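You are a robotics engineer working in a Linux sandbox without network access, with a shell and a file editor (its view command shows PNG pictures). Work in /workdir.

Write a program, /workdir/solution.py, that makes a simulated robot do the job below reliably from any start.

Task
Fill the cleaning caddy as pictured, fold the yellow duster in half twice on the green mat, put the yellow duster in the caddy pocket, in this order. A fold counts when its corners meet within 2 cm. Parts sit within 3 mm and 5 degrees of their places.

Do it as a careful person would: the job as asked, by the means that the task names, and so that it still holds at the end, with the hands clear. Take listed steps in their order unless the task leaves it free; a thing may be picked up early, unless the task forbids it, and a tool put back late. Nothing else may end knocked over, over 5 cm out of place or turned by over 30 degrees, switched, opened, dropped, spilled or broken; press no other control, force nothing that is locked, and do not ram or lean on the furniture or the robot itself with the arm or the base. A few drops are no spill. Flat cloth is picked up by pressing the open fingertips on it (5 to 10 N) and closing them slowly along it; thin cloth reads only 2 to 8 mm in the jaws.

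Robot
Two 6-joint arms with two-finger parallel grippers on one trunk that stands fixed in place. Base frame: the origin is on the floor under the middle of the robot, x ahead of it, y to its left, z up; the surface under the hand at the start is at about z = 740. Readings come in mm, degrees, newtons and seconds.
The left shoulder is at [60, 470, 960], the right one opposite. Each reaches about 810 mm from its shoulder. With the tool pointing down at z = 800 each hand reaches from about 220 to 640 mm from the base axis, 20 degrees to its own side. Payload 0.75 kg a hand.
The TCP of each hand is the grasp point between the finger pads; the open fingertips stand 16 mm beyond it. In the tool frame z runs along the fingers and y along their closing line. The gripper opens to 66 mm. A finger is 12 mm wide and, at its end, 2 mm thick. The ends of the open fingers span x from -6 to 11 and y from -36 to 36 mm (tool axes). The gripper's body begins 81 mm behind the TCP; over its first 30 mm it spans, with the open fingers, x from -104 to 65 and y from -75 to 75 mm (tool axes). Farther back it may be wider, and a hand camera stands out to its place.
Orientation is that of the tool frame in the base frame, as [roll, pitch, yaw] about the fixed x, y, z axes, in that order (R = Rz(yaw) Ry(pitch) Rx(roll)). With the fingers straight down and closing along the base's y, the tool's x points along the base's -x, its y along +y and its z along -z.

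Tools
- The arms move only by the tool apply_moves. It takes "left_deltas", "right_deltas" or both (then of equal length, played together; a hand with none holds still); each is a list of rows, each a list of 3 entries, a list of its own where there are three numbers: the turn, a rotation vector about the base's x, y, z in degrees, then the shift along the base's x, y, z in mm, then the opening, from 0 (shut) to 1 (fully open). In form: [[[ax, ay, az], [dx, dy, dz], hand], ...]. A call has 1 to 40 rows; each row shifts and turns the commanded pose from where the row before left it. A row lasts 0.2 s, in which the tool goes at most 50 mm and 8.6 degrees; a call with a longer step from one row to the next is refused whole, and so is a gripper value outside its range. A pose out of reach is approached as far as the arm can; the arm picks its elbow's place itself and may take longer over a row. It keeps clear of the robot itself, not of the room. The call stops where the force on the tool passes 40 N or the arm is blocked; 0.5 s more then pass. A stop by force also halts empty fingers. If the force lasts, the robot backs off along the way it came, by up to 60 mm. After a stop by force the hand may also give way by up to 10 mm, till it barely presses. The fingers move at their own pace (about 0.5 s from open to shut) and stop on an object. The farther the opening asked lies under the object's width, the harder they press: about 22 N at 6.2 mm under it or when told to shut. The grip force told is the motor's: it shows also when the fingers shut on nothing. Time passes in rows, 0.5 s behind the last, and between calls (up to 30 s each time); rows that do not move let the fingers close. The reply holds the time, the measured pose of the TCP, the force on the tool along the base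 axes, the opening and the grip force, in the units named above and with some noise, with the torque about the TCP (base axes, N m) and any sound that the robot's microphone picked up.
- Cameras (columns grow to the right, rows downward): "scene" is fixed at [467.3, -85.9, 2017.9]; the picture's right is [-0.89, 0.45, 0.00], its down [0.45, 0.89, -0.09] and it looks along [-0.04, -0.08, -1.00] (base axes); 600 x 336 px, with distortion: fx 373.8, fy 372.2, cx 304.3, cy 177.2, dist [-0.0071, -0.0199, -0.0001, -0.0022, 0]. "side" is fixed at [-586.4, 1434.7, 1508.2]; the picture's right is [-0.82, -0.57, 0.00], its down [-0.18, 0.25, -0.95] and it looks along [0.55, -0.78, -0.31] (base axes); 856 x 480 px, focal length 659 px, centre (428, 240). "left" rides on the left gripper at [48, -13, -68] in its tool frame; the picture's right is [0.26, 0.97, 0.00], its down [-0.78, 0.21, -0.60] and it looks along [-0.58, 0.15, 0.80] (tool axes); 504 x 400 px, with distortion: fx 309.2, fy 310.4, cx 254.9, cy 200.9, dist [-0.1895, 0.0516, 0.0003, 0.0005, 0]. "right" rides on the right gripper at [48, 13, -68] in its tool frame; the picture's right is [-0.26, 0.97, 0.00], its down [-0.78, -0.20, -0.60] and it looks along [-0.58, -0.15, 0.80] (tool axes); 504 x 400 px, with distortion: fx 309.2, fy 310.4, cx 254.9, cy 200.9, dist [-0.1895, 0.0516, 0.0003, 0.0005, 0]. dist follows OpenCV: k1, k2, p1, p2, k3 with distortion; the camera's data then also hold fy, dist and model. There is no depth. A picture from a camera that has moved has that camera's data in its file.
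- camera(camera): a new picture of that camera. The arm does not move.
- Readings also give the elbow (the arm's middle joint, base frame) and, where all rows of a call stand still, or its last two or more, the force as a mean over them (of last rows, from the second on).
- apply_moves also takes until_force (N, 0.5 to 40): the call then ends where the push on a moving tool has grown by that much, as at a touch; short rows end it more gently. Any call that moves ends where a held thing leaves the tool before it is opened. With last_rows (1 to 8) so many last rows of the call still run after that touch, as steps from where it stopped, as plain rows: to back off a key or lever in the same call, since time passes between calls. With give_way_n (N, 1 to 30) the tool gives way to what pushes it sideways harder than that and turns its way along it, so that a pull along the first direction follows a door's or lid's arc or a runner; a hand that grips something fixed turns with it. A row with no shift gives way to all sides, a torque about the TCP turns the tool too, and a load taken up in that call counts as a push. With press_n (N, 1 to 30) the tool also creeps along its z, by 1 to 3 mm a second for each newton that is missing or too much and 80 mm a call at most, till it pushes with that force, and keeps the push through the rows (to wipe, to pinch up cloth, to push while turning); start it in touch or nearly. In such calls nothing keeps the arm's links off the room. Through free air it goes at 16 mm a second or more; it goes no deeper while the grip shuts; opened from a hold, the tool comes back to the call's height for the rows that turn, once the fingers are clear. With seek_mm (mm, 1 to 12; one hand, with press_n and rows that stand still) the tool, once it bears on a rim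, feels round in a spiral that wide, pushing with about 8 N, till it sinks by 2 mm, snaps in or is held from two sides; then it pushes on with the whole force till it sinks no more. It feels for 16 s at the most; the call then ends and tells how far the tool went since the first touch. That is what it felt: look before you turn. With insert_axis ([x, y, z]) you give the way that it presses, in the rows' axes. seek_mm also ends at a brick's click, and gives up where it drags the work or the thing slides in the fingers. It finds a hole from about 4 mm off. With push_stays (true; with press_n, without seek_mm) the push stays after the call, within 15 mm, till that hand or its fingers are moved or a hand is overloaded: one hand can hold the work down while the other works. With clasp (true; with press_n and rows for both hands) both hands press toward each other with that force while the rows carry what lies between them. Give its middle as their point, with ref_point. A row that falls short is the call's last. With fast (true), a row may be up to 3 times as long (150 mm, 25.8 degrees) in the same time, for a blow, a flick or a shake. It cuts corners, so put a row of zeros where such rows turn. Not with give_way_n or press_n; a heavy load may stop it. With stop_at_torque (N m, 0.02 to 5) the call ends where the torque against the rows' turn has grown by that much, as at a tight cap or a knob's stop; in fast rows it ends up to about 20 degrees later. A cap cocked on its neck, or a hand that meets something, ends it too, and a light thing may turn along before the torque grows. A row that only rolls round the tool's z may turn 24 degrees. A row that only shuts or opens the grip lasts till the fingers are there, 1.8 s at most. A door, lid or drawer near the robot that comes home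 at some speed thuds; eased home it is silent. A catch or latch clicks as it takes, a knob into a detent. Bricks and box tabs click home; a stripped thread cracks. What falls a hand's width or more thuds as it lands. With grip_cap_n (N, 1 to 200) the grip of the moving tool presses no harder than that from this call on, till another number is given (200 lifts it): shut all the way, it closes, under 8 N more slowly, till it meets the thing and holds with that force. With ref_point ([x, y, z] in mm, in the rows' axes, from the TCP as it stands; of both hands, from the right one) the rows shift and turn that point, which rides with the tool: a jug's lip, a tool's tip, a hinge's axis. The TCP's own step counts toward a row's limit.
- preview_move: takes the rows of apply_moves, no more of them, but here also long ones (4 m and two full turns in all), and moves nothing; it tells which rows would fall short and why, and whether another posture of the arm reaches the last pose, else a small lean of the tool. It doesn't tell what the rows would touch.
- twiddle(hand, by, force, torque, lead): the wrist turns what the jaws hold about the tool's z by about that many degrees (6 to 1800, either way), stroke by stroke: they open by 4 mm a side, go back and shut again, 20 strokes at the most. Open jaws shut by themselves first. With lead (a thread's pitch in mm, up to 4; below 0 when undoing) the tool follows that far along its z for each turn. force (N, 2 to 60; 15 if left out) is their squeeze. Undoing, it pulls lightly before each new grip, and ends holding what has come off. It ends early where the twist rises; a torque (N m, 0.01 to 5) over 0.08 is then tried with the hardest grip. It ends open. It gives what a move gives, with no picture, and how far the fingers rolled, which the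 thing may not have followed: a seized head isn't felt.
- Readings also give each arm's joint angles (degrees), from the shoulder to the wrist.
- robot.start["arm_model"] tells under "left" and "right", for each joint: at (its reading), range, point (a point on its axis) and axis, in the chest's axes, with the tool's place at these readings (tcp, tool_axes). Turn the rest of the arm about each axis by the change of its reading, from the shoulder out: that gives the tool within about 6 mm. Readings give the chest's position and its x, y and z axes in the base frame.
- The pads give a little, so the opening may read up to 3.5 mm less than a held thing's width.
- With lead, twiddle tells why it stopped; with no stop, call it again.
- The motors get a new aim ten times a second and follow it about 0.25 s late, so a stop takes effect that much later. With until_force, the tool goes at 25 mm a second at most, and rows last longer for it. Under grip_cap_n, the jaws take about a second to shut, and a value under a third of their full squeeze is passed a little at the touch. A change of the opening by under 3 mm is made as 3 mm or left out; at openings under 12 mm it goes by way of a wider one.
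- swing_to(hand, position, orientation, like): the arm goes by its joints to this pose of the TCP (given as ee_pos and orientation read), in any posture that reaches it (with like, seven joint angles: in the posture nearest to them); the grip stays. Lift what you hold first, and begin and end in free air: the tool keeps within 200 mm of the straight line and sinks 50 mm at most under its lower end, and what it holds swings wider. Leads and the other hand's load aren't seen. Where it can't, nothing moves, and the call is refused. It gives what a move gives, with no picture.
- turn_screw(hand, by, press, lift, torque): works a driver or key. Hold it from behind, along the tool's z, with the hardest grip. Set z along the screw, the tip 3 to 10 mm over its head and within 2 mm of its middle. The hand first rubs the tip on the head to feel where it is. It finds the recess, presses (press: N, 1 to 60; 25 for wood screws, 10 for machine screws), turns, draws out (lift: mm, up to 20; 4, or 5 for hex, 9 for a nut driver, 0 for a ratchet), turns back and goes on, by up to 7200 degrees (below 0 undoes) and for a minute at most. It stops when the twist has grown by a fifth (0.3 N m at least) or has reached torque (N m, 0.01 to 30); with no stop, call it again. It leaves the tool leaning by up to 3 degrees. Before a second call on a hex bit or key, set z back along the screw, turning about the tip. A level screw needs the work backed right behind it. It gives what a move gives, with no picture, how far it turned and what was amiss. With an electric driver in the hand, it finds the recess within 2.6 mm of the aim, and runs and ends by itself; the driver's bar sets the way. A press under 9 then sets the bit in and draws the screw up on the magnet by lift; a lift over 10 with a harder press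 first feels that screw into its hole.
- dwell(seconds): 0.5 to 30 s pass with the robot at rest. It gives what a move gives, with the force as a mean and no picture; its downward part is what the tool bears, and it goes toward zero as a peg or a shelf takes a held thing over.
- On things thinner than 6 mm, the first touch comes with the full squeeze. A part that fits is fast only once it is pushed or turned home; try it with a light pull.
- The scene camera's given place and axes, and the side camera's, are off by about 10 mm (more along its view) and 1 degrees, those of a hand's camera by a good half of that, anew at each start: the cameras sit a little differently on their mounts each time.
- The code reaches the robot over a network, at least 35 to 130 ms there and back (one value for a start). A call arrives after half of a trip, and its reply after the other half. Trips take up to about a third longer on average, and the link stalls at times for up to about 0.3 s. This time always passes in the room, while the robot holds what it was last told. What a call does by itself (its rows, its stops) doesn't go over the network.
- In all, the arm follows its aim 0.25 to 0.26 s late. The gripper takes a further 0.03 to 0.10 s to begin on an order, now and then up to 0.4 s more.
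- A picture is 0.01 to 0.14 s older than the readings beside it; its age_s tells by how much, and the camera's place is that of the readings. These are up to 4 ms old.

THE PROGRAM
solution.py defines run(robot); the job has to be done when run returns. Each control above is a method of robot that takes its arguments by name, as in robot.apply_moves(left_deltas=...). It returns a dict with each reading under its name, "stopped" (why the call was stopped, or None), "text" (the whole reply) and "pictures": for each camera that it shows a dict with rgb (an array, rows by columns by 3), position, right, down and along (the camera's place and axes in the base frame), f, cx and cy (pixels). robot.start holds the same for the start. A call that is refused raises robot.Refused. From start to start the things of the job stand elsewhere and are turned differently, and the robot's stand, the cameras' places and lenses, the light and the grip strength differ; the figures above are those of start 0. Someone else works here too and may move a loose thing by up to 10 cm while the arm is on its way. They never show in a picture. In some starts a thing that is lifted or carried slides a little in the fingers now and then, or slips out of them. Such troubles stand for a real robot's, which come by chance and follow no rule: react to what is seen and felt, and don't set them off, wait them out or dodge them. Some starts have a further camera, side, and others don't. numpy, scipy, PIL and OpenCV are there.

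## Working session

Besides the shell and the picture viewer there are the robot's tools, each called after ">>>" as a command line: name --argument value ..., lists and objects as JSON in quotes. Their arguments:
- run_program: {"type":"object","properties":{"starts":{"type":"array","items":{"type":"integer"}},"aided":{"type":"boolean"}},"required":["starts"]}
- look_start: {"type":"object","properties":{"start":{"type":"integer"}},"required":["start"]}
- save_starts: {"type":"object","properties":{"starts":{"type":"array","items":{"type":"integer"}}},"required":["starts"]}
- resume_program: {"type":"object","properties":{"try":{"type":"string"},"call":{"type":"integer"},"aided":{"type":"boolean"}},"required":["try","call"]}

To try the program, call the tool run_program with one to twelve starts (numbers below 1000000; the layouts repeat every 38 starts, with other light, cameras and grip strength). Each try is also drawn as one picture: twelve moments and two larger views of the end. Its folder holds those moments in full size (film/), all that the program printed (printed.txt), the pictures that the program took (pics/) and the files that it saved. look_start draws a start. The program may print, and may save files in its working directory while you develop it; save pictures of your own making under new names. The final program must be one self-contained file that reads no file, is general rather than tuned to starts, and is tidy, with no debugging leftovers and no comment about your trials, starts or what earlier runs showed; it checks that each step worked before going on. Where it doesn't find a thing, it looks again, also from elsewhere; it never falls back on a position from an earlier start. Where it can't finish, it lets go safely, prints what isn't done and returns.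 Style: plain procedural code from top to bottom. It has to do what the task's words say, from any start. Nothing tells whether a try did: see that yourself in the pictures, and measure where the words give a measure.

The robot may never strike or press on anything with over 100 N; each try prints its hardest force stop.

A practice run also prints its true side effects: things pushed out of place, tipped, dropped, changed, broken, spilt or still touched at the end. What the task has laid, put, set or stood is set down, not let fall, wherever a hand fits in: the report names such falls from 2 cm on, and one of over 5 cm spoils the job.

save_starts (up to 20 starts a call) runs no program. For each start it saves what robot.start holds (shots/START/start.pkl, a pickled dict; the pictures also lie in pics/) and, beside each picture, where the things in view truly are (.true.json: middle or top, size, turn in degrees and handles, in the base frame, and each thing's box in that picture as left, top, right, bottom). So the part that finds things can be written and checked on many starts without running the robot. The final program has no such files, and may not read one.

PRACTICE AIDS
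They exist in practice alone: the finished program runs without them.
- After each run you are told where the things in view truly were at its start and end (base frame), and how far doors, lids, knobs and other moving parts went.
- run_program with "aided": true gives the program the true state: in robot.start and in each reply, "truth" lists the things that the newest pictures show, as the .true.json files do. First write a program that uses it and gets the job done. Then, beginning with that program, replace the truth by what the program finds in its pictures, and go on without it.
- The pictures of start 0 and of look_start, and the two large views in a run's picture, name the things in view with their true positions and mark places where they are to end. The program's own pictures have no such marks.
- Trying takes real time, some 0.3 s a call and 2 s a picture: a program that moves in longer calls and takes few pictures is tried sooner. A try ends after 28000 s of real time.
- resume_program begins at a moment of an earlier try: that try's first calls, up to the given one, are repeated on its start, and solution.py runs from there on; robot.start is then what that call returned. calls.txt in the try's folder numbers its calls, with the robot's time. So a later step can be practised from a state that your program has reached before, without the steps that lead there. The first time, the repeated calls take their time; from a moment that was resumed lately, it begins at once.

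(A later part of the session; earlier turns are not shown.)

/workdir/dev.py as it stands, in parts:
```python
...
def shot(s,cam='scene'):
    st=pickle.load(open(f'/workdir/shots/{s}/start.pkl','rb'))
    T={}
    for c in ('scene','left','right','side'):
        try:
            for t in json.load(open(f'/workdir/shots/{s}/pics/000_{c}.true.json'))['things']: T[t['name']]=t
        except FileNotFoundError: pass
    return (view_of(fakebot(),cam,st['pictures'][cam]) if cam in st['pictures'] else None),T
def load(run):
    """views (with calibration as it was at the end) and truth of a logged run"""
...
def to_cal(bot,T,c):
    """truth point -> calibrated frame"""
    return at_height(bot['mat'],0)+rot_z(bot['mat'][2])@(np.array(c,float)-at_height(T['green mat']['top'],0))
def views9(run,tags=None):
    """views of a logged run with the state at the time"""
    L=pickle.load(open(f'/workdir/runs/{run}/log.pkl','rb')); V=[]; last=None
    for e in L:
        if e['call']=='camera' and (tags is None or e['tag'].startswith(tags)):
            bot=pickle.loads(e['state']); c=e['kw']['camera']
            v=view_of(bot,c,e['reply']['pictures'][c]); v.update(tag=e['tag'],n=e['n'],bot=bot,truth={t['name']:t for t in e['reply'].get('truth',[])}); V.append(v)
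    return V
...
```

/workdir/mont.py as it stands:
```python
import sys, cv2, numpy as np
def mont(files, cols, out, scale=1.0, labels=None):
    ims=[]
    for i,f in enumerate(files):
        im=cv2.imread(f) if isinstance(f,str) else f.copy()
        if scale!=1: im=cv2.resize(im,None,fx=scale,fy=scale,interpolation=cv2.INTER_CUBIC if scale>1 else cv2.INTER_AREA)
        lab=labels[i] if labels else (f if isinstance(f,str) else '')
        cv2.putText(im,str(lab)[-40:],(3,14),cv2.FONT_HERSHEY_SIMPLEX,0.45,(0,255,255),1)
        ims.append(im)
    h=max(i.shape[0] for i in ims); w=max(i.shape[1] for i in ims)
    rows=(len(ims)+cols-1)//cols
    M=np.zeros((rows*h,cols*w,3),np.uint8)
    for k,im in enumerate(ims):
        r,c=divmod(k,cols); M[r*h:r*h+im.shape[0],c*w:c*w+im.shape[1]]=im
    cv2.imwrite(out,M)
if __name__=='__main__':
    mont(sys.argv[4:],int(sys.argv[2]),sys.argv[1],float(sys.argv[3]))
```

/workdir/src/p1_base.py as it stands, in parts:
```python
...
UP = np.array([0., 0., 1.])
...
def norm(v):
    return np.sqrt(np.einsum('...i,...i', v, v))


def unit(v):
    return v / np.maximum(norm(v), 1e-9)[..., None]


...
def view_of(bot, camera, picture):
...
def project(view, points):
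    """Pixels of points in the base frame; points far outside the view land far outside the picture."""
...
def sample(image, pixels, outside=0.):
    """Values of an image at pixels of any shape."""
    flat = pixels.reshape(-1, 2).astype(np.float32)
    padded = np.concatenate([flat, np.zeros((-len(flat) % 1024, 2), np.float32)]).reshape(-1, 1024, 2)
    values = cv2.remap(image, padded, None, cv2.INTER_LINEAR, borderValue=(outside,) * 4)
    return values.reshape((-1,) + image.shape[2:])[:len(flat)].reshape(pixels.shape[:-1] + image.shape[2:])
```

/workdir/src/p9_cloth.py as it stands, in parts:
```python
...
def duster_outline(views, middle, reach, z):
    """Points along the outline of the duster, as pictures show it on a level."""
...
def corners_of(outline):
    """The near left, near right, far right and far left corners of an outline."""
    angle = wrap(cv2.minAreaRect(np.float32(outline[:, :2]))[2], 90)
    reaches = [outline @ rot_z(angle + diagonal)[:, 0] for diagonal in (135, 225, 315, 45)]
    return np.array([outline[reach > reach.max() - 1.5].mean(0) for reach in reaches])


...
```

```bash
cd /workdir; cut -c1-520 runs/025_start24/say.txt | head -40
```

```text
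[3 6s] CONFIG 20 -45 -5 0 0 room [19, 13] [[260, 150, 226], [220, 110, 193], [190, 80, 170], [170, 61, 155], [150, 41, 140], [135, 27, 129], [120, 14, 118], [105, 5, 103], [90, 6, 88]]
[4 6s] left hand would fall short: row 1, 2, 3, 4, 5, 6, 7, 8, 9, 10 (row 1: joint 6 at its end (1 is at the shoulder); short by 232.0 mm and 47.0 degrees; another posture of the arm reaches the last pose)
right hand would fall short: row 1, 2, 3, 4, 5, 6, 7, 8, 9, 10 (row 1: joint 6 at its end (1 is at the shoulder); short by 205.0 mm and 57.0 degrees; another posture of the arm reaches the last pose)
[4 6s] CONFIG 20 -45 -5 180 0 room [19, 13] [[260, 137, 188], [220, 97, 153], [190, 67, 128], [170, 47, 112], [150, 27, 96], [135, 13, 84], [120, 8, 74], [105, 5, 63], [90, 4, 53]]
[5 6s] left hand would fall short: row 2, 3, 4, 5, 6, 7, 8, 9, 10 (row 2: the arm would meet the robot's body; short by 49.0 mm and 0.0 degrees; another posture of the arm reaches the last pose)
right hand would fall short: row 1, 2, 3, 4, 5, 6, 7, 8, 9, 10 (row 1: joint 6 at its end (1 is at the shoulder); short by 205.0 mm and 57.0 degrees; another posture of the arm reaches the last pose)
[5 6s] CONFIG 20 -45 -5 0 180 room [19, 13] [[260, 195, 230], [220, 155, 197], [190, 125, 174], [170, 105, 158], [150, 85, 143], [135, 70, 133], [120, 55, 122], [105, 40, 112], [90, 25, 102]]
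[6 6s] left hand would fall short: row 1, 2, 3, 4, 5, 6, 7, 8, 9, 10 (row 1: joint 6 at its end (1 is at the shoulder); short by 233.0 mm and 47.0 degrees; another posture of the arm reaches the last pose)
[6 6s] CONFIG 20 -45 -5 180 180 room [19, 13] [[260, 192, 191], [220, 154, 157], [190, 126, 132], [170, 109, 115], [150, 92, 99], [135, 80, 88], [120, 69, 77], [105, 56, 66], [90, 43, 56]]
[7 6s] left hand would fall short: row 2, 3, 4, 5, 6, 7, 8, 9, 10 (row 2: the arm would meet the robot's body; short by 49.0 mm and 0.0 degrees; another posture of the arm reaches the last pose)
[7 6s] CONFIG 20 -30 -5 180 0 room [17, 13] [[260, 97, 157], [220, 57, 123], [190, 27, 98], [170, 7, 81], [150, 5, 65], [135, 5, 52], [120, 4, 40], [105, 4, 28], [90, 4, 16]]
[8 6s] left hand would fall short: row 2, 3, 4, 5, 6, 7, 8, 9, 10 (row 2: the arm would meet the robot's body; short by 25.0 mm and 0.0 degrees; another posture of the arm reaches the last pose)
right hand would fall short: row 1, 2, 3, 4, 5, 6, 7, 8, 9, 10 (row 1: joint 6 at its end (1 is at the shoulder); short by 205.0 mm and 57.0 degrees; another posture of the arm reaches the last pose)
[8 6s] CONFIG 20 -30 -5 0 180 room [17, 13] [[260, 168, 208], [220, 128, 175], [190, 98, 151], [170, 78, 135], [150, 58, 120], [135, 43, 109], [120, 28, 99], [105, 13, 88], [90, 2, 79]]
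[9 6s] left hand would fall short: row 1, 2, 3, 4, 5, 6, 7, 8, 9, 10 (row 1: joint 6 at its end (1 is at the shoulder); short by 221.0 mm and 44.0 degrees; another posture of the arm reaches the last pose)
[9 6s] CONFIG 45 -45 -5 0 0 room [4, 18] [[260, 150, 235], [220, 110, 199], [190, 80, 174], [170, 61, 157], [150, 41, 141], [135, 27, 130], [120, 14, 118], [105, 5, 103], [90, 6, 88]]
[10 6s] left hand would fall short: row 1, 2 (row 1: joint 6 at its end (1 is at the shoulder); short by 84.0 mm and 16.0 degrees; another posture of the arm reaches the last pose)
[10 6s] CONFIG 45 -45 -5 180 0 room [4, 18] [[260, 137, 208], [220, 97, 169], [190, 67, 141], [170, 47, 123], [150, 27, 104], [135, 13, 91], [120, 8, 78], [105, 5, 66], [90, 4, 55]]
[11 6s] every row is in reach
[11 6s] CONFIG 45 -45 -5 0 180 room [4, 18] [[260, 195, 240], [220, 155, 204], [190, 125, 178], [170, 105, 161], [150, 85, 145], [135, 70, 134], [120, 55, 123], [105, 40, 113], [90, 25, 102]]
[12 6s] left hand would fall short: row 1, 2 (row 1: joint 6 at its end (1 is at the shoulder); short by 82.0 mm and 16.0 degrees; another posture of the arm reaches the last pose)
[12 6s] CONFIG 45 -45 -5 180 180 room [4, 18] [[260, 192, 213], [220, 154, 174], [190, 126, 146], [170, 109, 127], [150, 92, 109], [135, 80, 96], [120, 69, 83], [105, 56, 70], [90, 43, 59]]
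[13 6s] every row is in reach
[13 6s] CONFIG 90 -30 30 180 0 room [17, 30] [[260, 169, 283], [220, 129, 244], [190, 99, 214], [170, 79, 195], [150, 59, 175], [135, 44, 160], [120, 29, 146], [105, 14, 131], [90, 1, 117]]
[14 6s] every row is in reach
[14 6s] CONFIG 90 -30 30 0 180 room [17, 30] [[260, 216, 319], [220, 176, 281], [190, 146, 252], [170, 126, 233], [150, 106, 214], [135, 91, 200], [120, 76, 186], [105, 61, 173], [90, 46, 159]]
[15 6s] every row is in reach
[15 6s] CONFIG 90 -15 15 180 0 room [7, 32] [[260, 97, 204], [220, 57, 166], [190, 27, 137], [170, 7, 118], [150, 4, 98], [135, 2, 84], [120, 0, 69], [105, 3, 55], [90, 3, 41]]
[16 6s] every row is in reach
[16 6s] CONFIG 90 -15 15 0 180 room [9, 32] [[260, 166, 252], [220, 126, 215], [190, 96, 187], [170, 76, 169], [150, 56, 151], [135, 41, 138], [120, 26, 126], [105, 11, 114], [90, 4, 102]]
[17 6s] every row is in reach
```

```bash
cd /workdir; python3 - <<'EOF'
from dev import *
ims=[];lab=[]
for s in (25,6,24):
    V=[v for v in views9(f'019_start{s}',('yellow duster 2',)) if v['camera']=='right']
    v=V[0]
    cs=np.array([to_cal(v['bot'],{**{t['name']:t for t in pickle.load(open(f'shots/{s%38}/start.pkl','rb')).get('truth',[])},**shot(s%38)[1]},c) for c in v['truth']['yellow duster']['own_corners']])
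    c=cs.mean(0); X,Y=np.meshgrid(np.arange(-160,160,.4),np.arange(-25,165,.4))
    g=np.stack([c[0]-Y,c[1]-X,0*X+745],-1)
    im=np.uint8(np.clip(sample(v['rgb'],project(v,g))[...,::-1]*1.3,0,255)).copy()
    for i,q in enumerate(cs): cv2.circle(im,(int((c[1]-q[1]+160)/.4),int((c[0]-q[0]+25)/.4)),3,[(255,0,0),(255,255,0),(255,0,255),(255,255,255)][i],-1)
    ims.append(im); lab.append(str(s))
im=cv2.imread('runs/021_start24/pics/000_side.png'); ims.append(cv2.resize(im,(800,475)) if im is not None else ims[0]); lab.append('side')
mont(ims,2,'v/a.png',1,lab)
EOF
```

```text
(no output)
```

View /workdir/v/a.png

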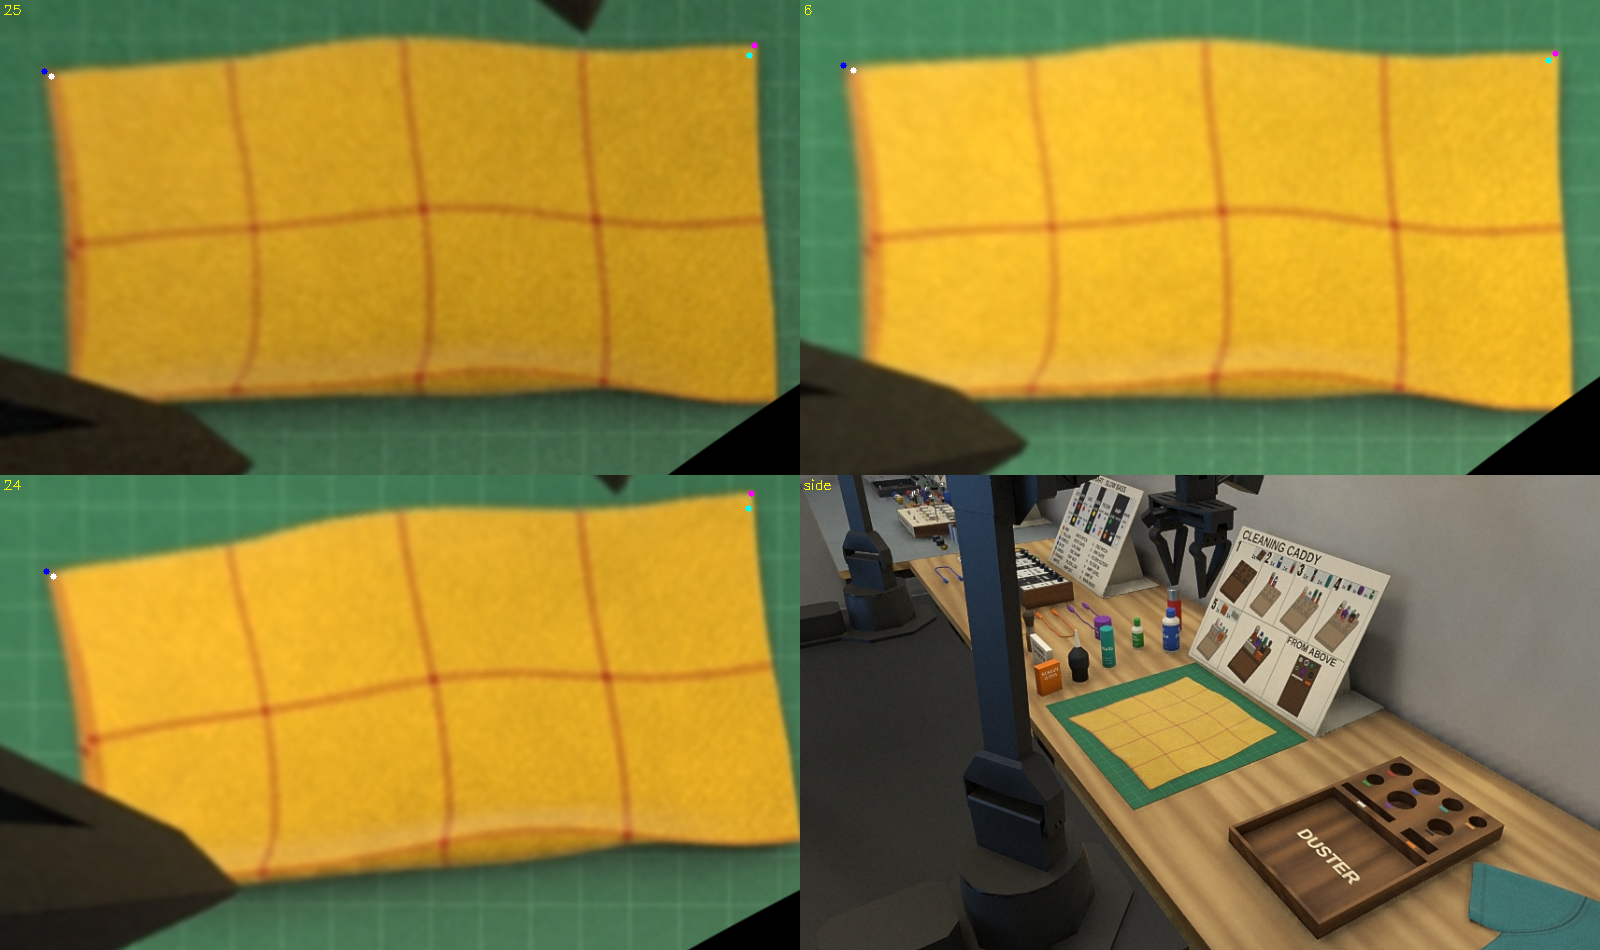

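```bash
cd /workdir; python3 - <<'EOF'
from dev import *
import glob
for s in (25,6,24,2,21,31,33,0,12):
    fs=sorted(glob.glob(f'runs/02[14]_start{s}/log.pkl')+glob.glob(f'runs/015_start{s}/log.pkl'))
    if not fs: continue
    run=fs[-1].split('/')[1]
    b=pickle.load(open(f'runs/{run}/bot.pkl','rb'))
    L=[e for e in pickle.load(open(fs[-1],'rb')) if e['call']=='camera' and e['kw']['camera']=='scene']
    e=L[1] if len(L)>1 else L[0]
    v=view_of(b,'scene',e['reply']['pictures']['scene'])
    o=duster_outline([v],b['mat'],210,744); C=corners_of(o)
    out=[]
    for i in range(4):
        a,c=C[i],C[(i+1)%4]; t=unit(c-a); n=np.cross(t,UP); n*=np.sign(n@(a-C.mean(0)))
        k=(o-a)@t/norm(c-a); d=(o-a)@n
        out.append([int(round(np.median(d[(abs(k-f)<.03)&(abs(d)<30)]))) for f in (.1,.2,.3,.4,.5,.6,.7,.8,.9)])
    print(s,'near',out[0],'far',out[2][::-1],'right',out[1],'left',out[3][::-1])
EOF
```

```text
25 near [-2, -6, -8, -6, -5, -5, -6, -5, -1] far [3, 3, 6, 9, 10, 7, 3, 2, 2] right [1, 2, 3, 7, 8, 8, 6, 4, 2] left [-1, -1, -1, -1, -1, -3, -4, -3, -1]
6 near [-1, -6, -7, -5, -5, -5, -6, -4, -1] far [3, 4, 6, 9, 10, 8, 4, 2, 2] right [1, 2, 4, 7, 9, 9, 7, 4, 2] left [0, -1, -1, -1, -1, -2, -4, -4, -1]
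24 near [-1, -6, -7, -6, -5, -5, -5, -3, 1] far [3, 4, 6, 9, 10, 7, 5, 2, 2] right [2, 2, 4, 7, 10, 10, 8, 5, 4] left [1, -1, 0, 0, 0, -2, -3, -3, 0]
2 near [-2, -6, -7, -6, -5, -5, -6, -3, 0] far [3, 4, 6, 9, 9, 7, 3, 1, 2] right [1, 2, 4, 7, 9, 9, 7, 4, 3] left [1, -1, -1, 0, -1, -2, -4, -4, -1]
21 near [-2, -6, -7, -6, -5, -5, -6, -4, -1] far [2, 3, 5, 9, 9, 8, 4, 2, 2] right [2, 2, 4, 7, 9, 9, 7, 4, 3] left [-1, -2, -1, 0, -1, -2, -4, -3, 0]
31 near [-2, -6, -7, -6, -5, -5, -5, -3, 0] far [4, 4, 6, 10, 10, 8, 5, 2, 2] right [1, 2, 4, 7, 9, 9, 7, 5, 3] left [1, 0, 0, 1, 0, -2, -4, -4, -1]
33 near [-2, -6, -7, -6, -5, -5, -6, -4, 0] far [3, 4, 6, 9, 10, 7, 4, 2, 2] right [1, 1, 3, 7, 9, 8, 6, 4, 3] left [0, -1, -1, -1, -1, -2, -4, -3, -1]
```

```bash
cd /workdir && ls && wc -l src/*.py x_cloth.py && cat build.sh && cat src/p1_base.py
```

```text
__pycache__
an2.py
b1.py
b2.py
b3.py
b4.py
build.sh
cad.py
cadgeo.pkl
dev.py
e1.py
e10.py
e11.py
e12.py
e2.py
e3.py
e4.py
e5.py
e6.py
e7.py
e8.py
e9.py
ed.py
errfit.py
head.py
kin.py
mkhold.py
mont.py
pics
plot.py
poses0.pkl
poses41.pkl
poses49.pkl
poses66.pkl
poses97.pkl
runs
sheet.py
shots
solution.py
src
start0
t1.py
t_31.py
t_b.py
t_bl.py
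t_bx.py
t_cad.py
t_cad2.py
t_cal.py
t_cal2.py
t_cl.py
t_col.py
t_col2.py
t_ctl.py
t_d.py
t_drift.py
t_e.py
t_ev.py
t_f.py
t_far.py
t_g.py
t_hand.py
t_hold.py
t_hv.py
t_k.py
t_lead.py
t_leaf.py
t_m.py
t_model.py
t_off.py
t_part.py
t_plan.py
t_prof.py
t_prof2.py
t_prof3.py
t_q.py
t_reach.py
t_s.py
t_tip.py
t_tr.py
t_v.py
t_z.py
v
vis.py
x_cloth.py
  346 src/p1_base.py
  131 src/p2_calib.py
  138 src/p3_room.py
  269 src/p4_parts.py
   81 src/p5_caddy.py
  123 src/p6_plan.py
  184 src/p7_find.py
  363 src/p8_handle.py
  129 src/p9_cloth.py
  126 src/x_log.py
   97 x_cloth.py
 1987 total
#!/bin/bash
# build.sh eN.py : experiment build;  build.sh : final build
cd /workdir
if [ -n "$1" ]; then cat src/p*.py src/x_log.py "$@" > solution.py; else cat src/p*.py > solution.py; fi
python3 -m py_compile solution.py && wc -l solution.py
"""Fill the cleaning caddy, fold the duster twice and lay it in the caddy's pocket.

Lengths are in mm and angles in degrees. A pose is a position and a rotation matrix in the base frame.
"""
from functools import cache

import cv2
import numpy as np
from scipy.spatial import cKDTree
from scipy.spatial.transform import Rotation

# ---------------------------------------------------------------- the robot

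HANDS = ('left', 'right')
SHOULDER = {'left': np.array([60., 470., 960.]), 'right': np.array([60., -470., 960.])}
SENSE = {'left': -1, 'right': 1}
UPPER_ARM, FOREARM, WRIST_TO_TCP = np.array([59.55, 0., 300.]), 300., 199.7
JOINT_LOW = np.array([-150., -45., 22., -100., 6., -168.])
JOINT_HIGH = np.array([150., 71.5, 165., 100., 120., 168.])
CAMERA_AT = {'left': np.array([47.3, -12.6, -67.]), 'right': np.array([47.5, 12.6, -68.6])}
CAMERA_TURN = {'left': [-31.155, -23.985, 72.43], 'right': [-25.677, -33.36, 100.8]}
FULL_OPENING = 66.
# The likely size of an arm's errors: its joints (6), its camera's place and turn (3 + 3), its foot's place and lean (3 + 2).
ERROR_SPREAD = np.array([1., .4, .4, 2.5, 1.5, 2.5, 4, 4, 4, .35, .35, .1, 3.5, 3.5, 1.2, .3, .3])
UP = np.array([0., 0., 1.])
TABLE = 740.


class Trouble(Exception):
    """A step did not work."""


# ---------------------------------------------------------------- geometry

def rot_z(angle):
    c, s = np.cos(np.radians(angle)), np.sin(np.radians(angle))
    return np.array([[c, -s, 0.], [s, c, 0.], [0., 0., 1.]])


def rot_y(angle):
    c, s = np.cos(np.radians(angle)), np.sin(np.radians(angle))
    return np.array([[c, 0., s], [0., 1., 0.], [-s, 0., c]])


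def turn(vector):
    return Rotation.from_rotvec(vector, degrees=True).as_matrix()


def turn_of(R):
    return Rotation.from_matrix(R).as_rotvec(degrees=True)


def norm(v):
    return np.sqrt(np.einsum('...i,...i', v, v))


def unit(v):
    return v / np.maximum(norm(v), 1e-9)[..., None]


def heading(v):
    return np.degrees(np.arctan2(v[1], v[0]))


def wrap(angle, period=360.):
    return (angle + period / 2) % period - period / 2


def at_height(p, z):
    return np.array([p[0], p[1], z])


def compose(outer, inner):
    return outer[0] + outer[1] @ inner[0], outer[1] @ inner[1]


def invert(frame):
    return -frame[0] @ frame[1], frame[1].T


def refine(misfit, x, prior, spread, tolerance, noise):
    """One Gauss-Newton step on x; misfits well beyond the tolerance count for little."""
    now = misfit(x)
    slopes = np.array([(misfit(x + step) - now) * 1e3 for step in np.diag(spread) / 1e3]).reshape(len(x), -1)
    weighted = slopes / (1 + (now / tolerance) ** 2) / noise ** 2
    return x - spread * np.linalg.solve(weighted @ slopes.T + np.eye(len(x)), weighted @ now + (x - prior) / spread)


def tool_frame(towards, tilt=0., roll=0.):
    """Fingers down, leaning by tilt to point towards a heading; with no roll they close across that heading."""
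    return rot_z(towards) @ rot_y(180 - tilt) @ rot_z(roll)


def forward(hand, q):
    """The tool's pose at these joint angles."""
    s = SENSE[hand]
    R = rot_z(s * q[0]) @ rot_y(q[1])
    p = SHOULDER[hand] + R @ UPPER_ARM
    R = R @ rot_y(q[2])
    p = p + R[:, 2] * FOREARM
    R = R @ rot_z(s * q[3]) @ rot_y(q[4]) @ rot_z(s * q[5])
    return p + R[:, 2] * WRIST_TO_TCP, R


def inverse(hand, p, R):
    """The joint angles, elbow up, for a pose of the tool; the arm is stretched towards a pose out of reach."""
    s = SENSE[hand]
    w = p - R[:, 2] * WRIST_TO_TCP - SHOULDER[hand]
    upper, crank = norm(UPPER_ARM), np.arctan2(UPPER_ARM[0], UPPER_ARM[2])
    bend = np.arccos(np.clip((w @ w - upper ** 2 - FOREARM ** 2) / (2 * upper * FOREARM), -1, 1))
    lean = np.arctan2(norm(w[:2]), w[2]) - np.arctan2(FOREARM * np.sin(bend), upper + FOREARM * np.cos(bend))
    M = (rot_z(heading(w)) @ rot_y(np.degrees(lean + bend))).T @ R
    return np.degrees([s * np.arctan2(w[1], w[0]), lean - crank, bend + crank, s * np.arctan2(M[1, 2], M[0, 2]),
                       np.arccos(np.clip(M[2, 2], -1, 1)), s * np.arctan2(M[2, 1], -M[2, 0])])


def joint_room(hand, p, R):
    """By how many degrees the joints stay inside their comfortable range at this pose; below 0 if they don't."""
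    q = inverse(hand, p, R)
    return min(np.min(q - JOINT_LOW), np.min(JOINT_HIGH - q))


# ---------------------------------------------------------------- moving

def note_readings(bot, reply):
    for hand in HANDS:
        R = Rotation.from_euler('xyz', reply[hand + '_orientation'], degrees=True).as_matrix()
        bot[hand].update(read=inverse(hand, np.array(reply[hand + '_ee_pos']), R), gap=reply[hand + '_opening'],
                         squeeze=reply[hand + '_grip_force'], force=np.array(reply[hand + '_wrist_force']))
    bot['stopped'] = reply['stopped']


def wake(robot):
    """The program's picture of the robot: for each arm its readings, its last command and its calibration."""
    bot = {'robot': robot, 'gains': {}}
    for hand in HANDS:
        bot[hand] = {'errors': 0 * ERROR_SPREAD, 'grip': 1., 'holds': None, 'load': (), 'width': 0.}
    note_readings(bot, robot.start)
    for hand in HANDS:
        anchor(bot, hand)
    return bot


def friction_leads(q):
    """How far each joint's command leads its reading while it turns backward and forward; the shoulder's load adds to it."""
    upper, fore, tool = np.sin(np.radians([q[1] + 11, q[1] + q[2], q[1] + q[2] + q[4]]))
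    return np.array([[-.14, -.35 - 1.35 * upper - .7 * fore - .15 * tool, -.8, -.1, -.2, -.15],
                     [.14, -.05 - .35 * upper - .1 * tool, -.1, .1, .22, .15]])


def anchor(bot, hand):
    """Rows only shift the command, so set it outright, to where the hand is now."""
    arm = bot[hand]
    arm['aim'] = arm['read'] + friction_leads(arm['read']).mean(0)
    p, R = forward(hand, arm['aim'])
    angles = Rotation.from_matrix(R).as_euler('xyz', degrees=True)
    try:
        note_readings(bot, bot['robot'].swing_to(hand=hand, position=p.tolist(), orientation=angles.tolist(),
                                                 like=np.insert(arm['read'], 2, 0).tolist()))
    except bot['robot'].Refused:
        arm['aim'] = arm['read']


def true_pose(hand, read, errors):
    p, R = forward(hand, read + errors[:6])
    lean = turn([*errors[15:], 0])
    return SHOULDER[hand] + errors[12:15] + lean @ (p - SHOULDER[hand]), lean @ R


def reading_for(hand, p, R, errors):
    lean = turn([*errors[15:], 0])
    return inverse(hand, SHOULDER[hand] + (p - SHOULDER[hand] - errors[12:15]) @ lean, lean.T @ R) - errors[:6]


def pose(bot, hand):
    return true_pose(hand, bot[hand]['read'], bot[hand]['errors'])


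def joints(bot, hand):
    """The joint angles that would put a faultless arm's tool where this one's is."""
    return inverse(hand, *pose(bot, hand))


def steps(count):
    """Fractions of a way that start and end gently."""
    t = np.arange(1, count + 1) / count
    return t - .6 * np.sin(2 * np.pi * t) / (2 * np.pi)


def line(hand, start, end, pace=25.):
    """Joint angles, one set a row, along the straight way between two poses."""
    (p, R), (p_end, R_end) = start, end
    spin = turn_of(R_end @ R.T)
    count = int(max(1, np.ceil(max(norm(p_end - p) / pace, norm(spin) / 5))))
    return [inverse(hand, p + (p_end - p) * t, turn(spin * t) @ R) for t in steps(count)]


def arc(hand, q, q_end, pace=28.):
    """Joint angles, one set a row, turning all joints evenly."""
    poses = [forward(hand, q + (q_end - q) * t) for t in np.linspace(0, 1, 7)]
    length = sum(norm(b[0] - a[0]) for a, b in zip(poses, poses[1:]))
    angle = sum(norm(turn_of(b[1] @ a[1].T)) for a, b in zip(poses, poses[1:]))
    return [q + (q_end - q) * t for t in steps(int(max(1, np.ceil(max(length / pace, angle / 12)))))]


def aims_for(hand, arm, path):
    """The commands that make the soft, sticking joints follow a path."""
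    at, aim, aims = arm['read'].copy(), arm['aim'].copy(), []
    for q in path:
        wanted = reading_for(hand, *forward(hand, q), arm['errors'])
        moves, leads = np.abs(wanted - at) > .04, friction_leads(wanted)
        aim[moves] = (wanted + np.where(wanted > at, leads[1], leads[0]))[moves]
        at[moves] = wanted[moves]
        aims.append(aim.copy())
    return aims


def row_between(hand, q, q_next, grip):
    (p, R), (p_next, R_next) = forward(hand, q), forward(hand, q_next)
    return [turn_of(R_next @ R.T).tolist(), (p_next - p).tolist(), float(grip)]


def astray(arm):
    """Whether an arm's joints are farther from their command than friction and a touch explain."""
    lead, leads = arm['aim'] - arm['read'], friction_leads(arm['read'])
    return np.max(np.maximum(lead - leads[1], leads[0] - lead) / [1, 1, 1, 2, 2, 2]) > 3


def play(bot, aims, grips=None):
    """Send lists of commanded joint angles, and of openings, to one or both arms."""
    count = max(len(a) for a in aims.values())
    rows, last = {hand: [] for hand in aims}, {hand: bot[hand]['aim'] for hand in aims}
    for i in range(count):
        goal = {hand: aims[hand][min(i, len(aims[hand]) - 1)] for hand in aims}
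        whole = [row_between(hand, last[hand], goal[hand], 0) for hand in aims]
        parts = int(max(1, np.ceil(max(max(norm(spin) / 8, norm(shift) / 46) for spin, shift, _ in whole))))
        for hand in aims:
            if grips and hand in grips:
                bot[hand]['grip'] = grips[hand][min(i, len(grips[hand]) - 1)]
            between = np.linspace(last[hand], goal[hand], parts + 1)
            rows[hand] += [row_between(hand, a, b, bot[hand]['grip']) for a, b in zip(between, between[1:])]
        last = goal
    for hand in aims:
        bot[hand]['aim'] = last[hand]
    for first in range(0, len(rows[hand]), 40):
        deltas = {hand + '_deltas': rows[hand][first:first + 40] for hand in aims}
        note_readings(bot, bot['robot'].apply_moves(**deltas))
        if bot['stopped']:
            break
    reason = bot['stopped'] or any(astray(bot[hand]) for hand in aims) and 'an arm fell short of its goal'
    if reason:
        for hand in aims:
            anchor(bot, hand)
        raise Trouble(reason)


def follow(bot, paths, grips=None):
    """Lead one or both arms along paths of joint angles."""
    play(bot, {hand: aims_for(hand, bot[hand], paths[hand]) for hand in paths}, grips)


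def move(bot, hand, p, R, pace=25.):
    follow(bot, {hand: line(hand, pose(bot, hand), (p, R), pace)})


def settle(bot, hand, p, R, within, tries=3):
    """Nudge the joints until the tool is truly at this pose."""
    arm = bot[hand]
    for _ in range(tries):
        if norm(pose(bot, hand)[0] - p) < within:
            return
        off = reading_for(hand, p, R, arm['errors']) - arm['read']
        lead, leads = arm['aim'] - arm['read'], friction_leads(arm['read'])
        lead = np.where(off > 0, np.maximum(lead, leads[1] - .1), np.minimum(lead, leads[0] + .1))
        play(bot, {hand: [np.where(np.abs(off) > [.05, .05, .08, .12, .12, .3], arm['read'] + off + lead, arm['aim'])]})


def set_grip(bot, hand, gap, rows=1):
    grips = np.linspace(bot[hand]['grip'], np.clip(gap / FULL_OPENING, 0, 1), rows + 1)[1:]
    play(bot, {hand: [bot[hand]['aim']] * rows}, {hand: grips})


# ---------------------------------------------------------------- seeing

def camera_pose(hand, read, errors):
    p, R = true_pose(hand, read, errors)
    return p + R @ (CAMERA_AT[hand] + errors[6:9]), R @ turn(errors[9:12]) @ turn(CAMERA_TURN[hand])


def place_camera(view, errors):
    p, R = true_pose(view['camera'], view['read'], errors)
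    view['p'], view['R'] = camera_pose(view['camera'], view['read'], errors)
    view['mount'] = ((view['p'] - p) @ R, R.T @ view['R'])


def view_of(bot, camera, picture):
    axes = np.array([picture['right'], picture['down'], picture['along']], float).T
    rgb = cv2.GaussianBlur(picture['rgb'].astype(np.float32), (0, 0), .7) * bot['gains'].get(camera, 1)
    view = {'camera': camera, 'rgb': rgb,
            'p': np.array(picture['position'], float), 'R': Rotation.from_matrix(axes).as_matrix(),
            'f': np.array([picture['f'], picture.get('fy', picture['f'])]),
            'c': np.array([picture['cx'], picture['cy']]), 'dist': np.array(picture.get('dist', np.zeros(5)), float)}
    if camera in HANDS:
        R = view['R'] @ turn(CAMERA_TURN[camera]).T
        view['read'] = inverse(camera, view['p'] - R @ CAMERA_AT[camera], R)
        view['gap'] = bot[camera]['gap']
        place_camera(view, bot[camera]['errors'])
    elif camera in bot:
        view['p'], view['R'] = bot[camera]
    return view


def look(bot, camera):
    return view_of(bot, camera, bot['robot'].camera(camera=camera)['pictures'][camera])


def project(view, points):
    """Pixels of points in the base frame; points far outside the view land far outside the picture."""
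    local = (points - view['p']) @ view['R']
    x, y = (local[..., i] / np.maximum(local[..., 2], 1e-3) for i in (0, 1))
    r2 = np.minimum(x * x + y * y, 2.5)
    k1, k2, p1, p2, k3 = view['dist']
    gain = 1 + r2 * (k1 + r2 * (k2 + r2 * k3))
    bent = np.stack([x * gain + 2 * p1 * x * y + p2 * (r2 + 2 * x * x),
                     y * gain + 2 * p2 * x * y + p1 * (r2 + 2 * y * y)], -1)
    return np.clip(bent * view['f'] + view['c'], -1e4, 1e4)


def rays(view, pixels):
    """Directions of pixels in the camera's axes."""
    K = np.array([[view['f'][0], 0, view['c'][0]], [0, view['f'][1], view['c'][1]], [0, 0, 1]])
    flat = cv2.undistortPointsIter(np.asarray(pixels, float).reshape(-1, 1, 2), K, view['dist'], None, None,
                                   (cv2.TERM_CRITERIA_COUNT, 20, 0))[:, 0]
    return np.c_[flat, np.ones(len(flat))]


def on_level(p, directions, z):
    return p + directions * ((z - p[2]) / np.minimum(directions[..., 2], -1e-3))[..., None]


def sample(image, pixels, outside=0.):
    """Values of an image at pixels of any shape."""
    flat = pixels.reshape(-1, 2).astype(np.float32)
    padded = np.concatenate([flat, np.zeros((-len(flat) % 1024, 2), np.float32)]).reshape(-1, 1024, 2)
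    values = cv2.remap(image, padded, None, cv2.INTER_LINEAR, borderValue=(outside,) * 4)
    return values.reshape((-1,) + image.shape[2:])[:len(flat)].reshape(pixels.shape[:-1] + image.shape[2:])
```

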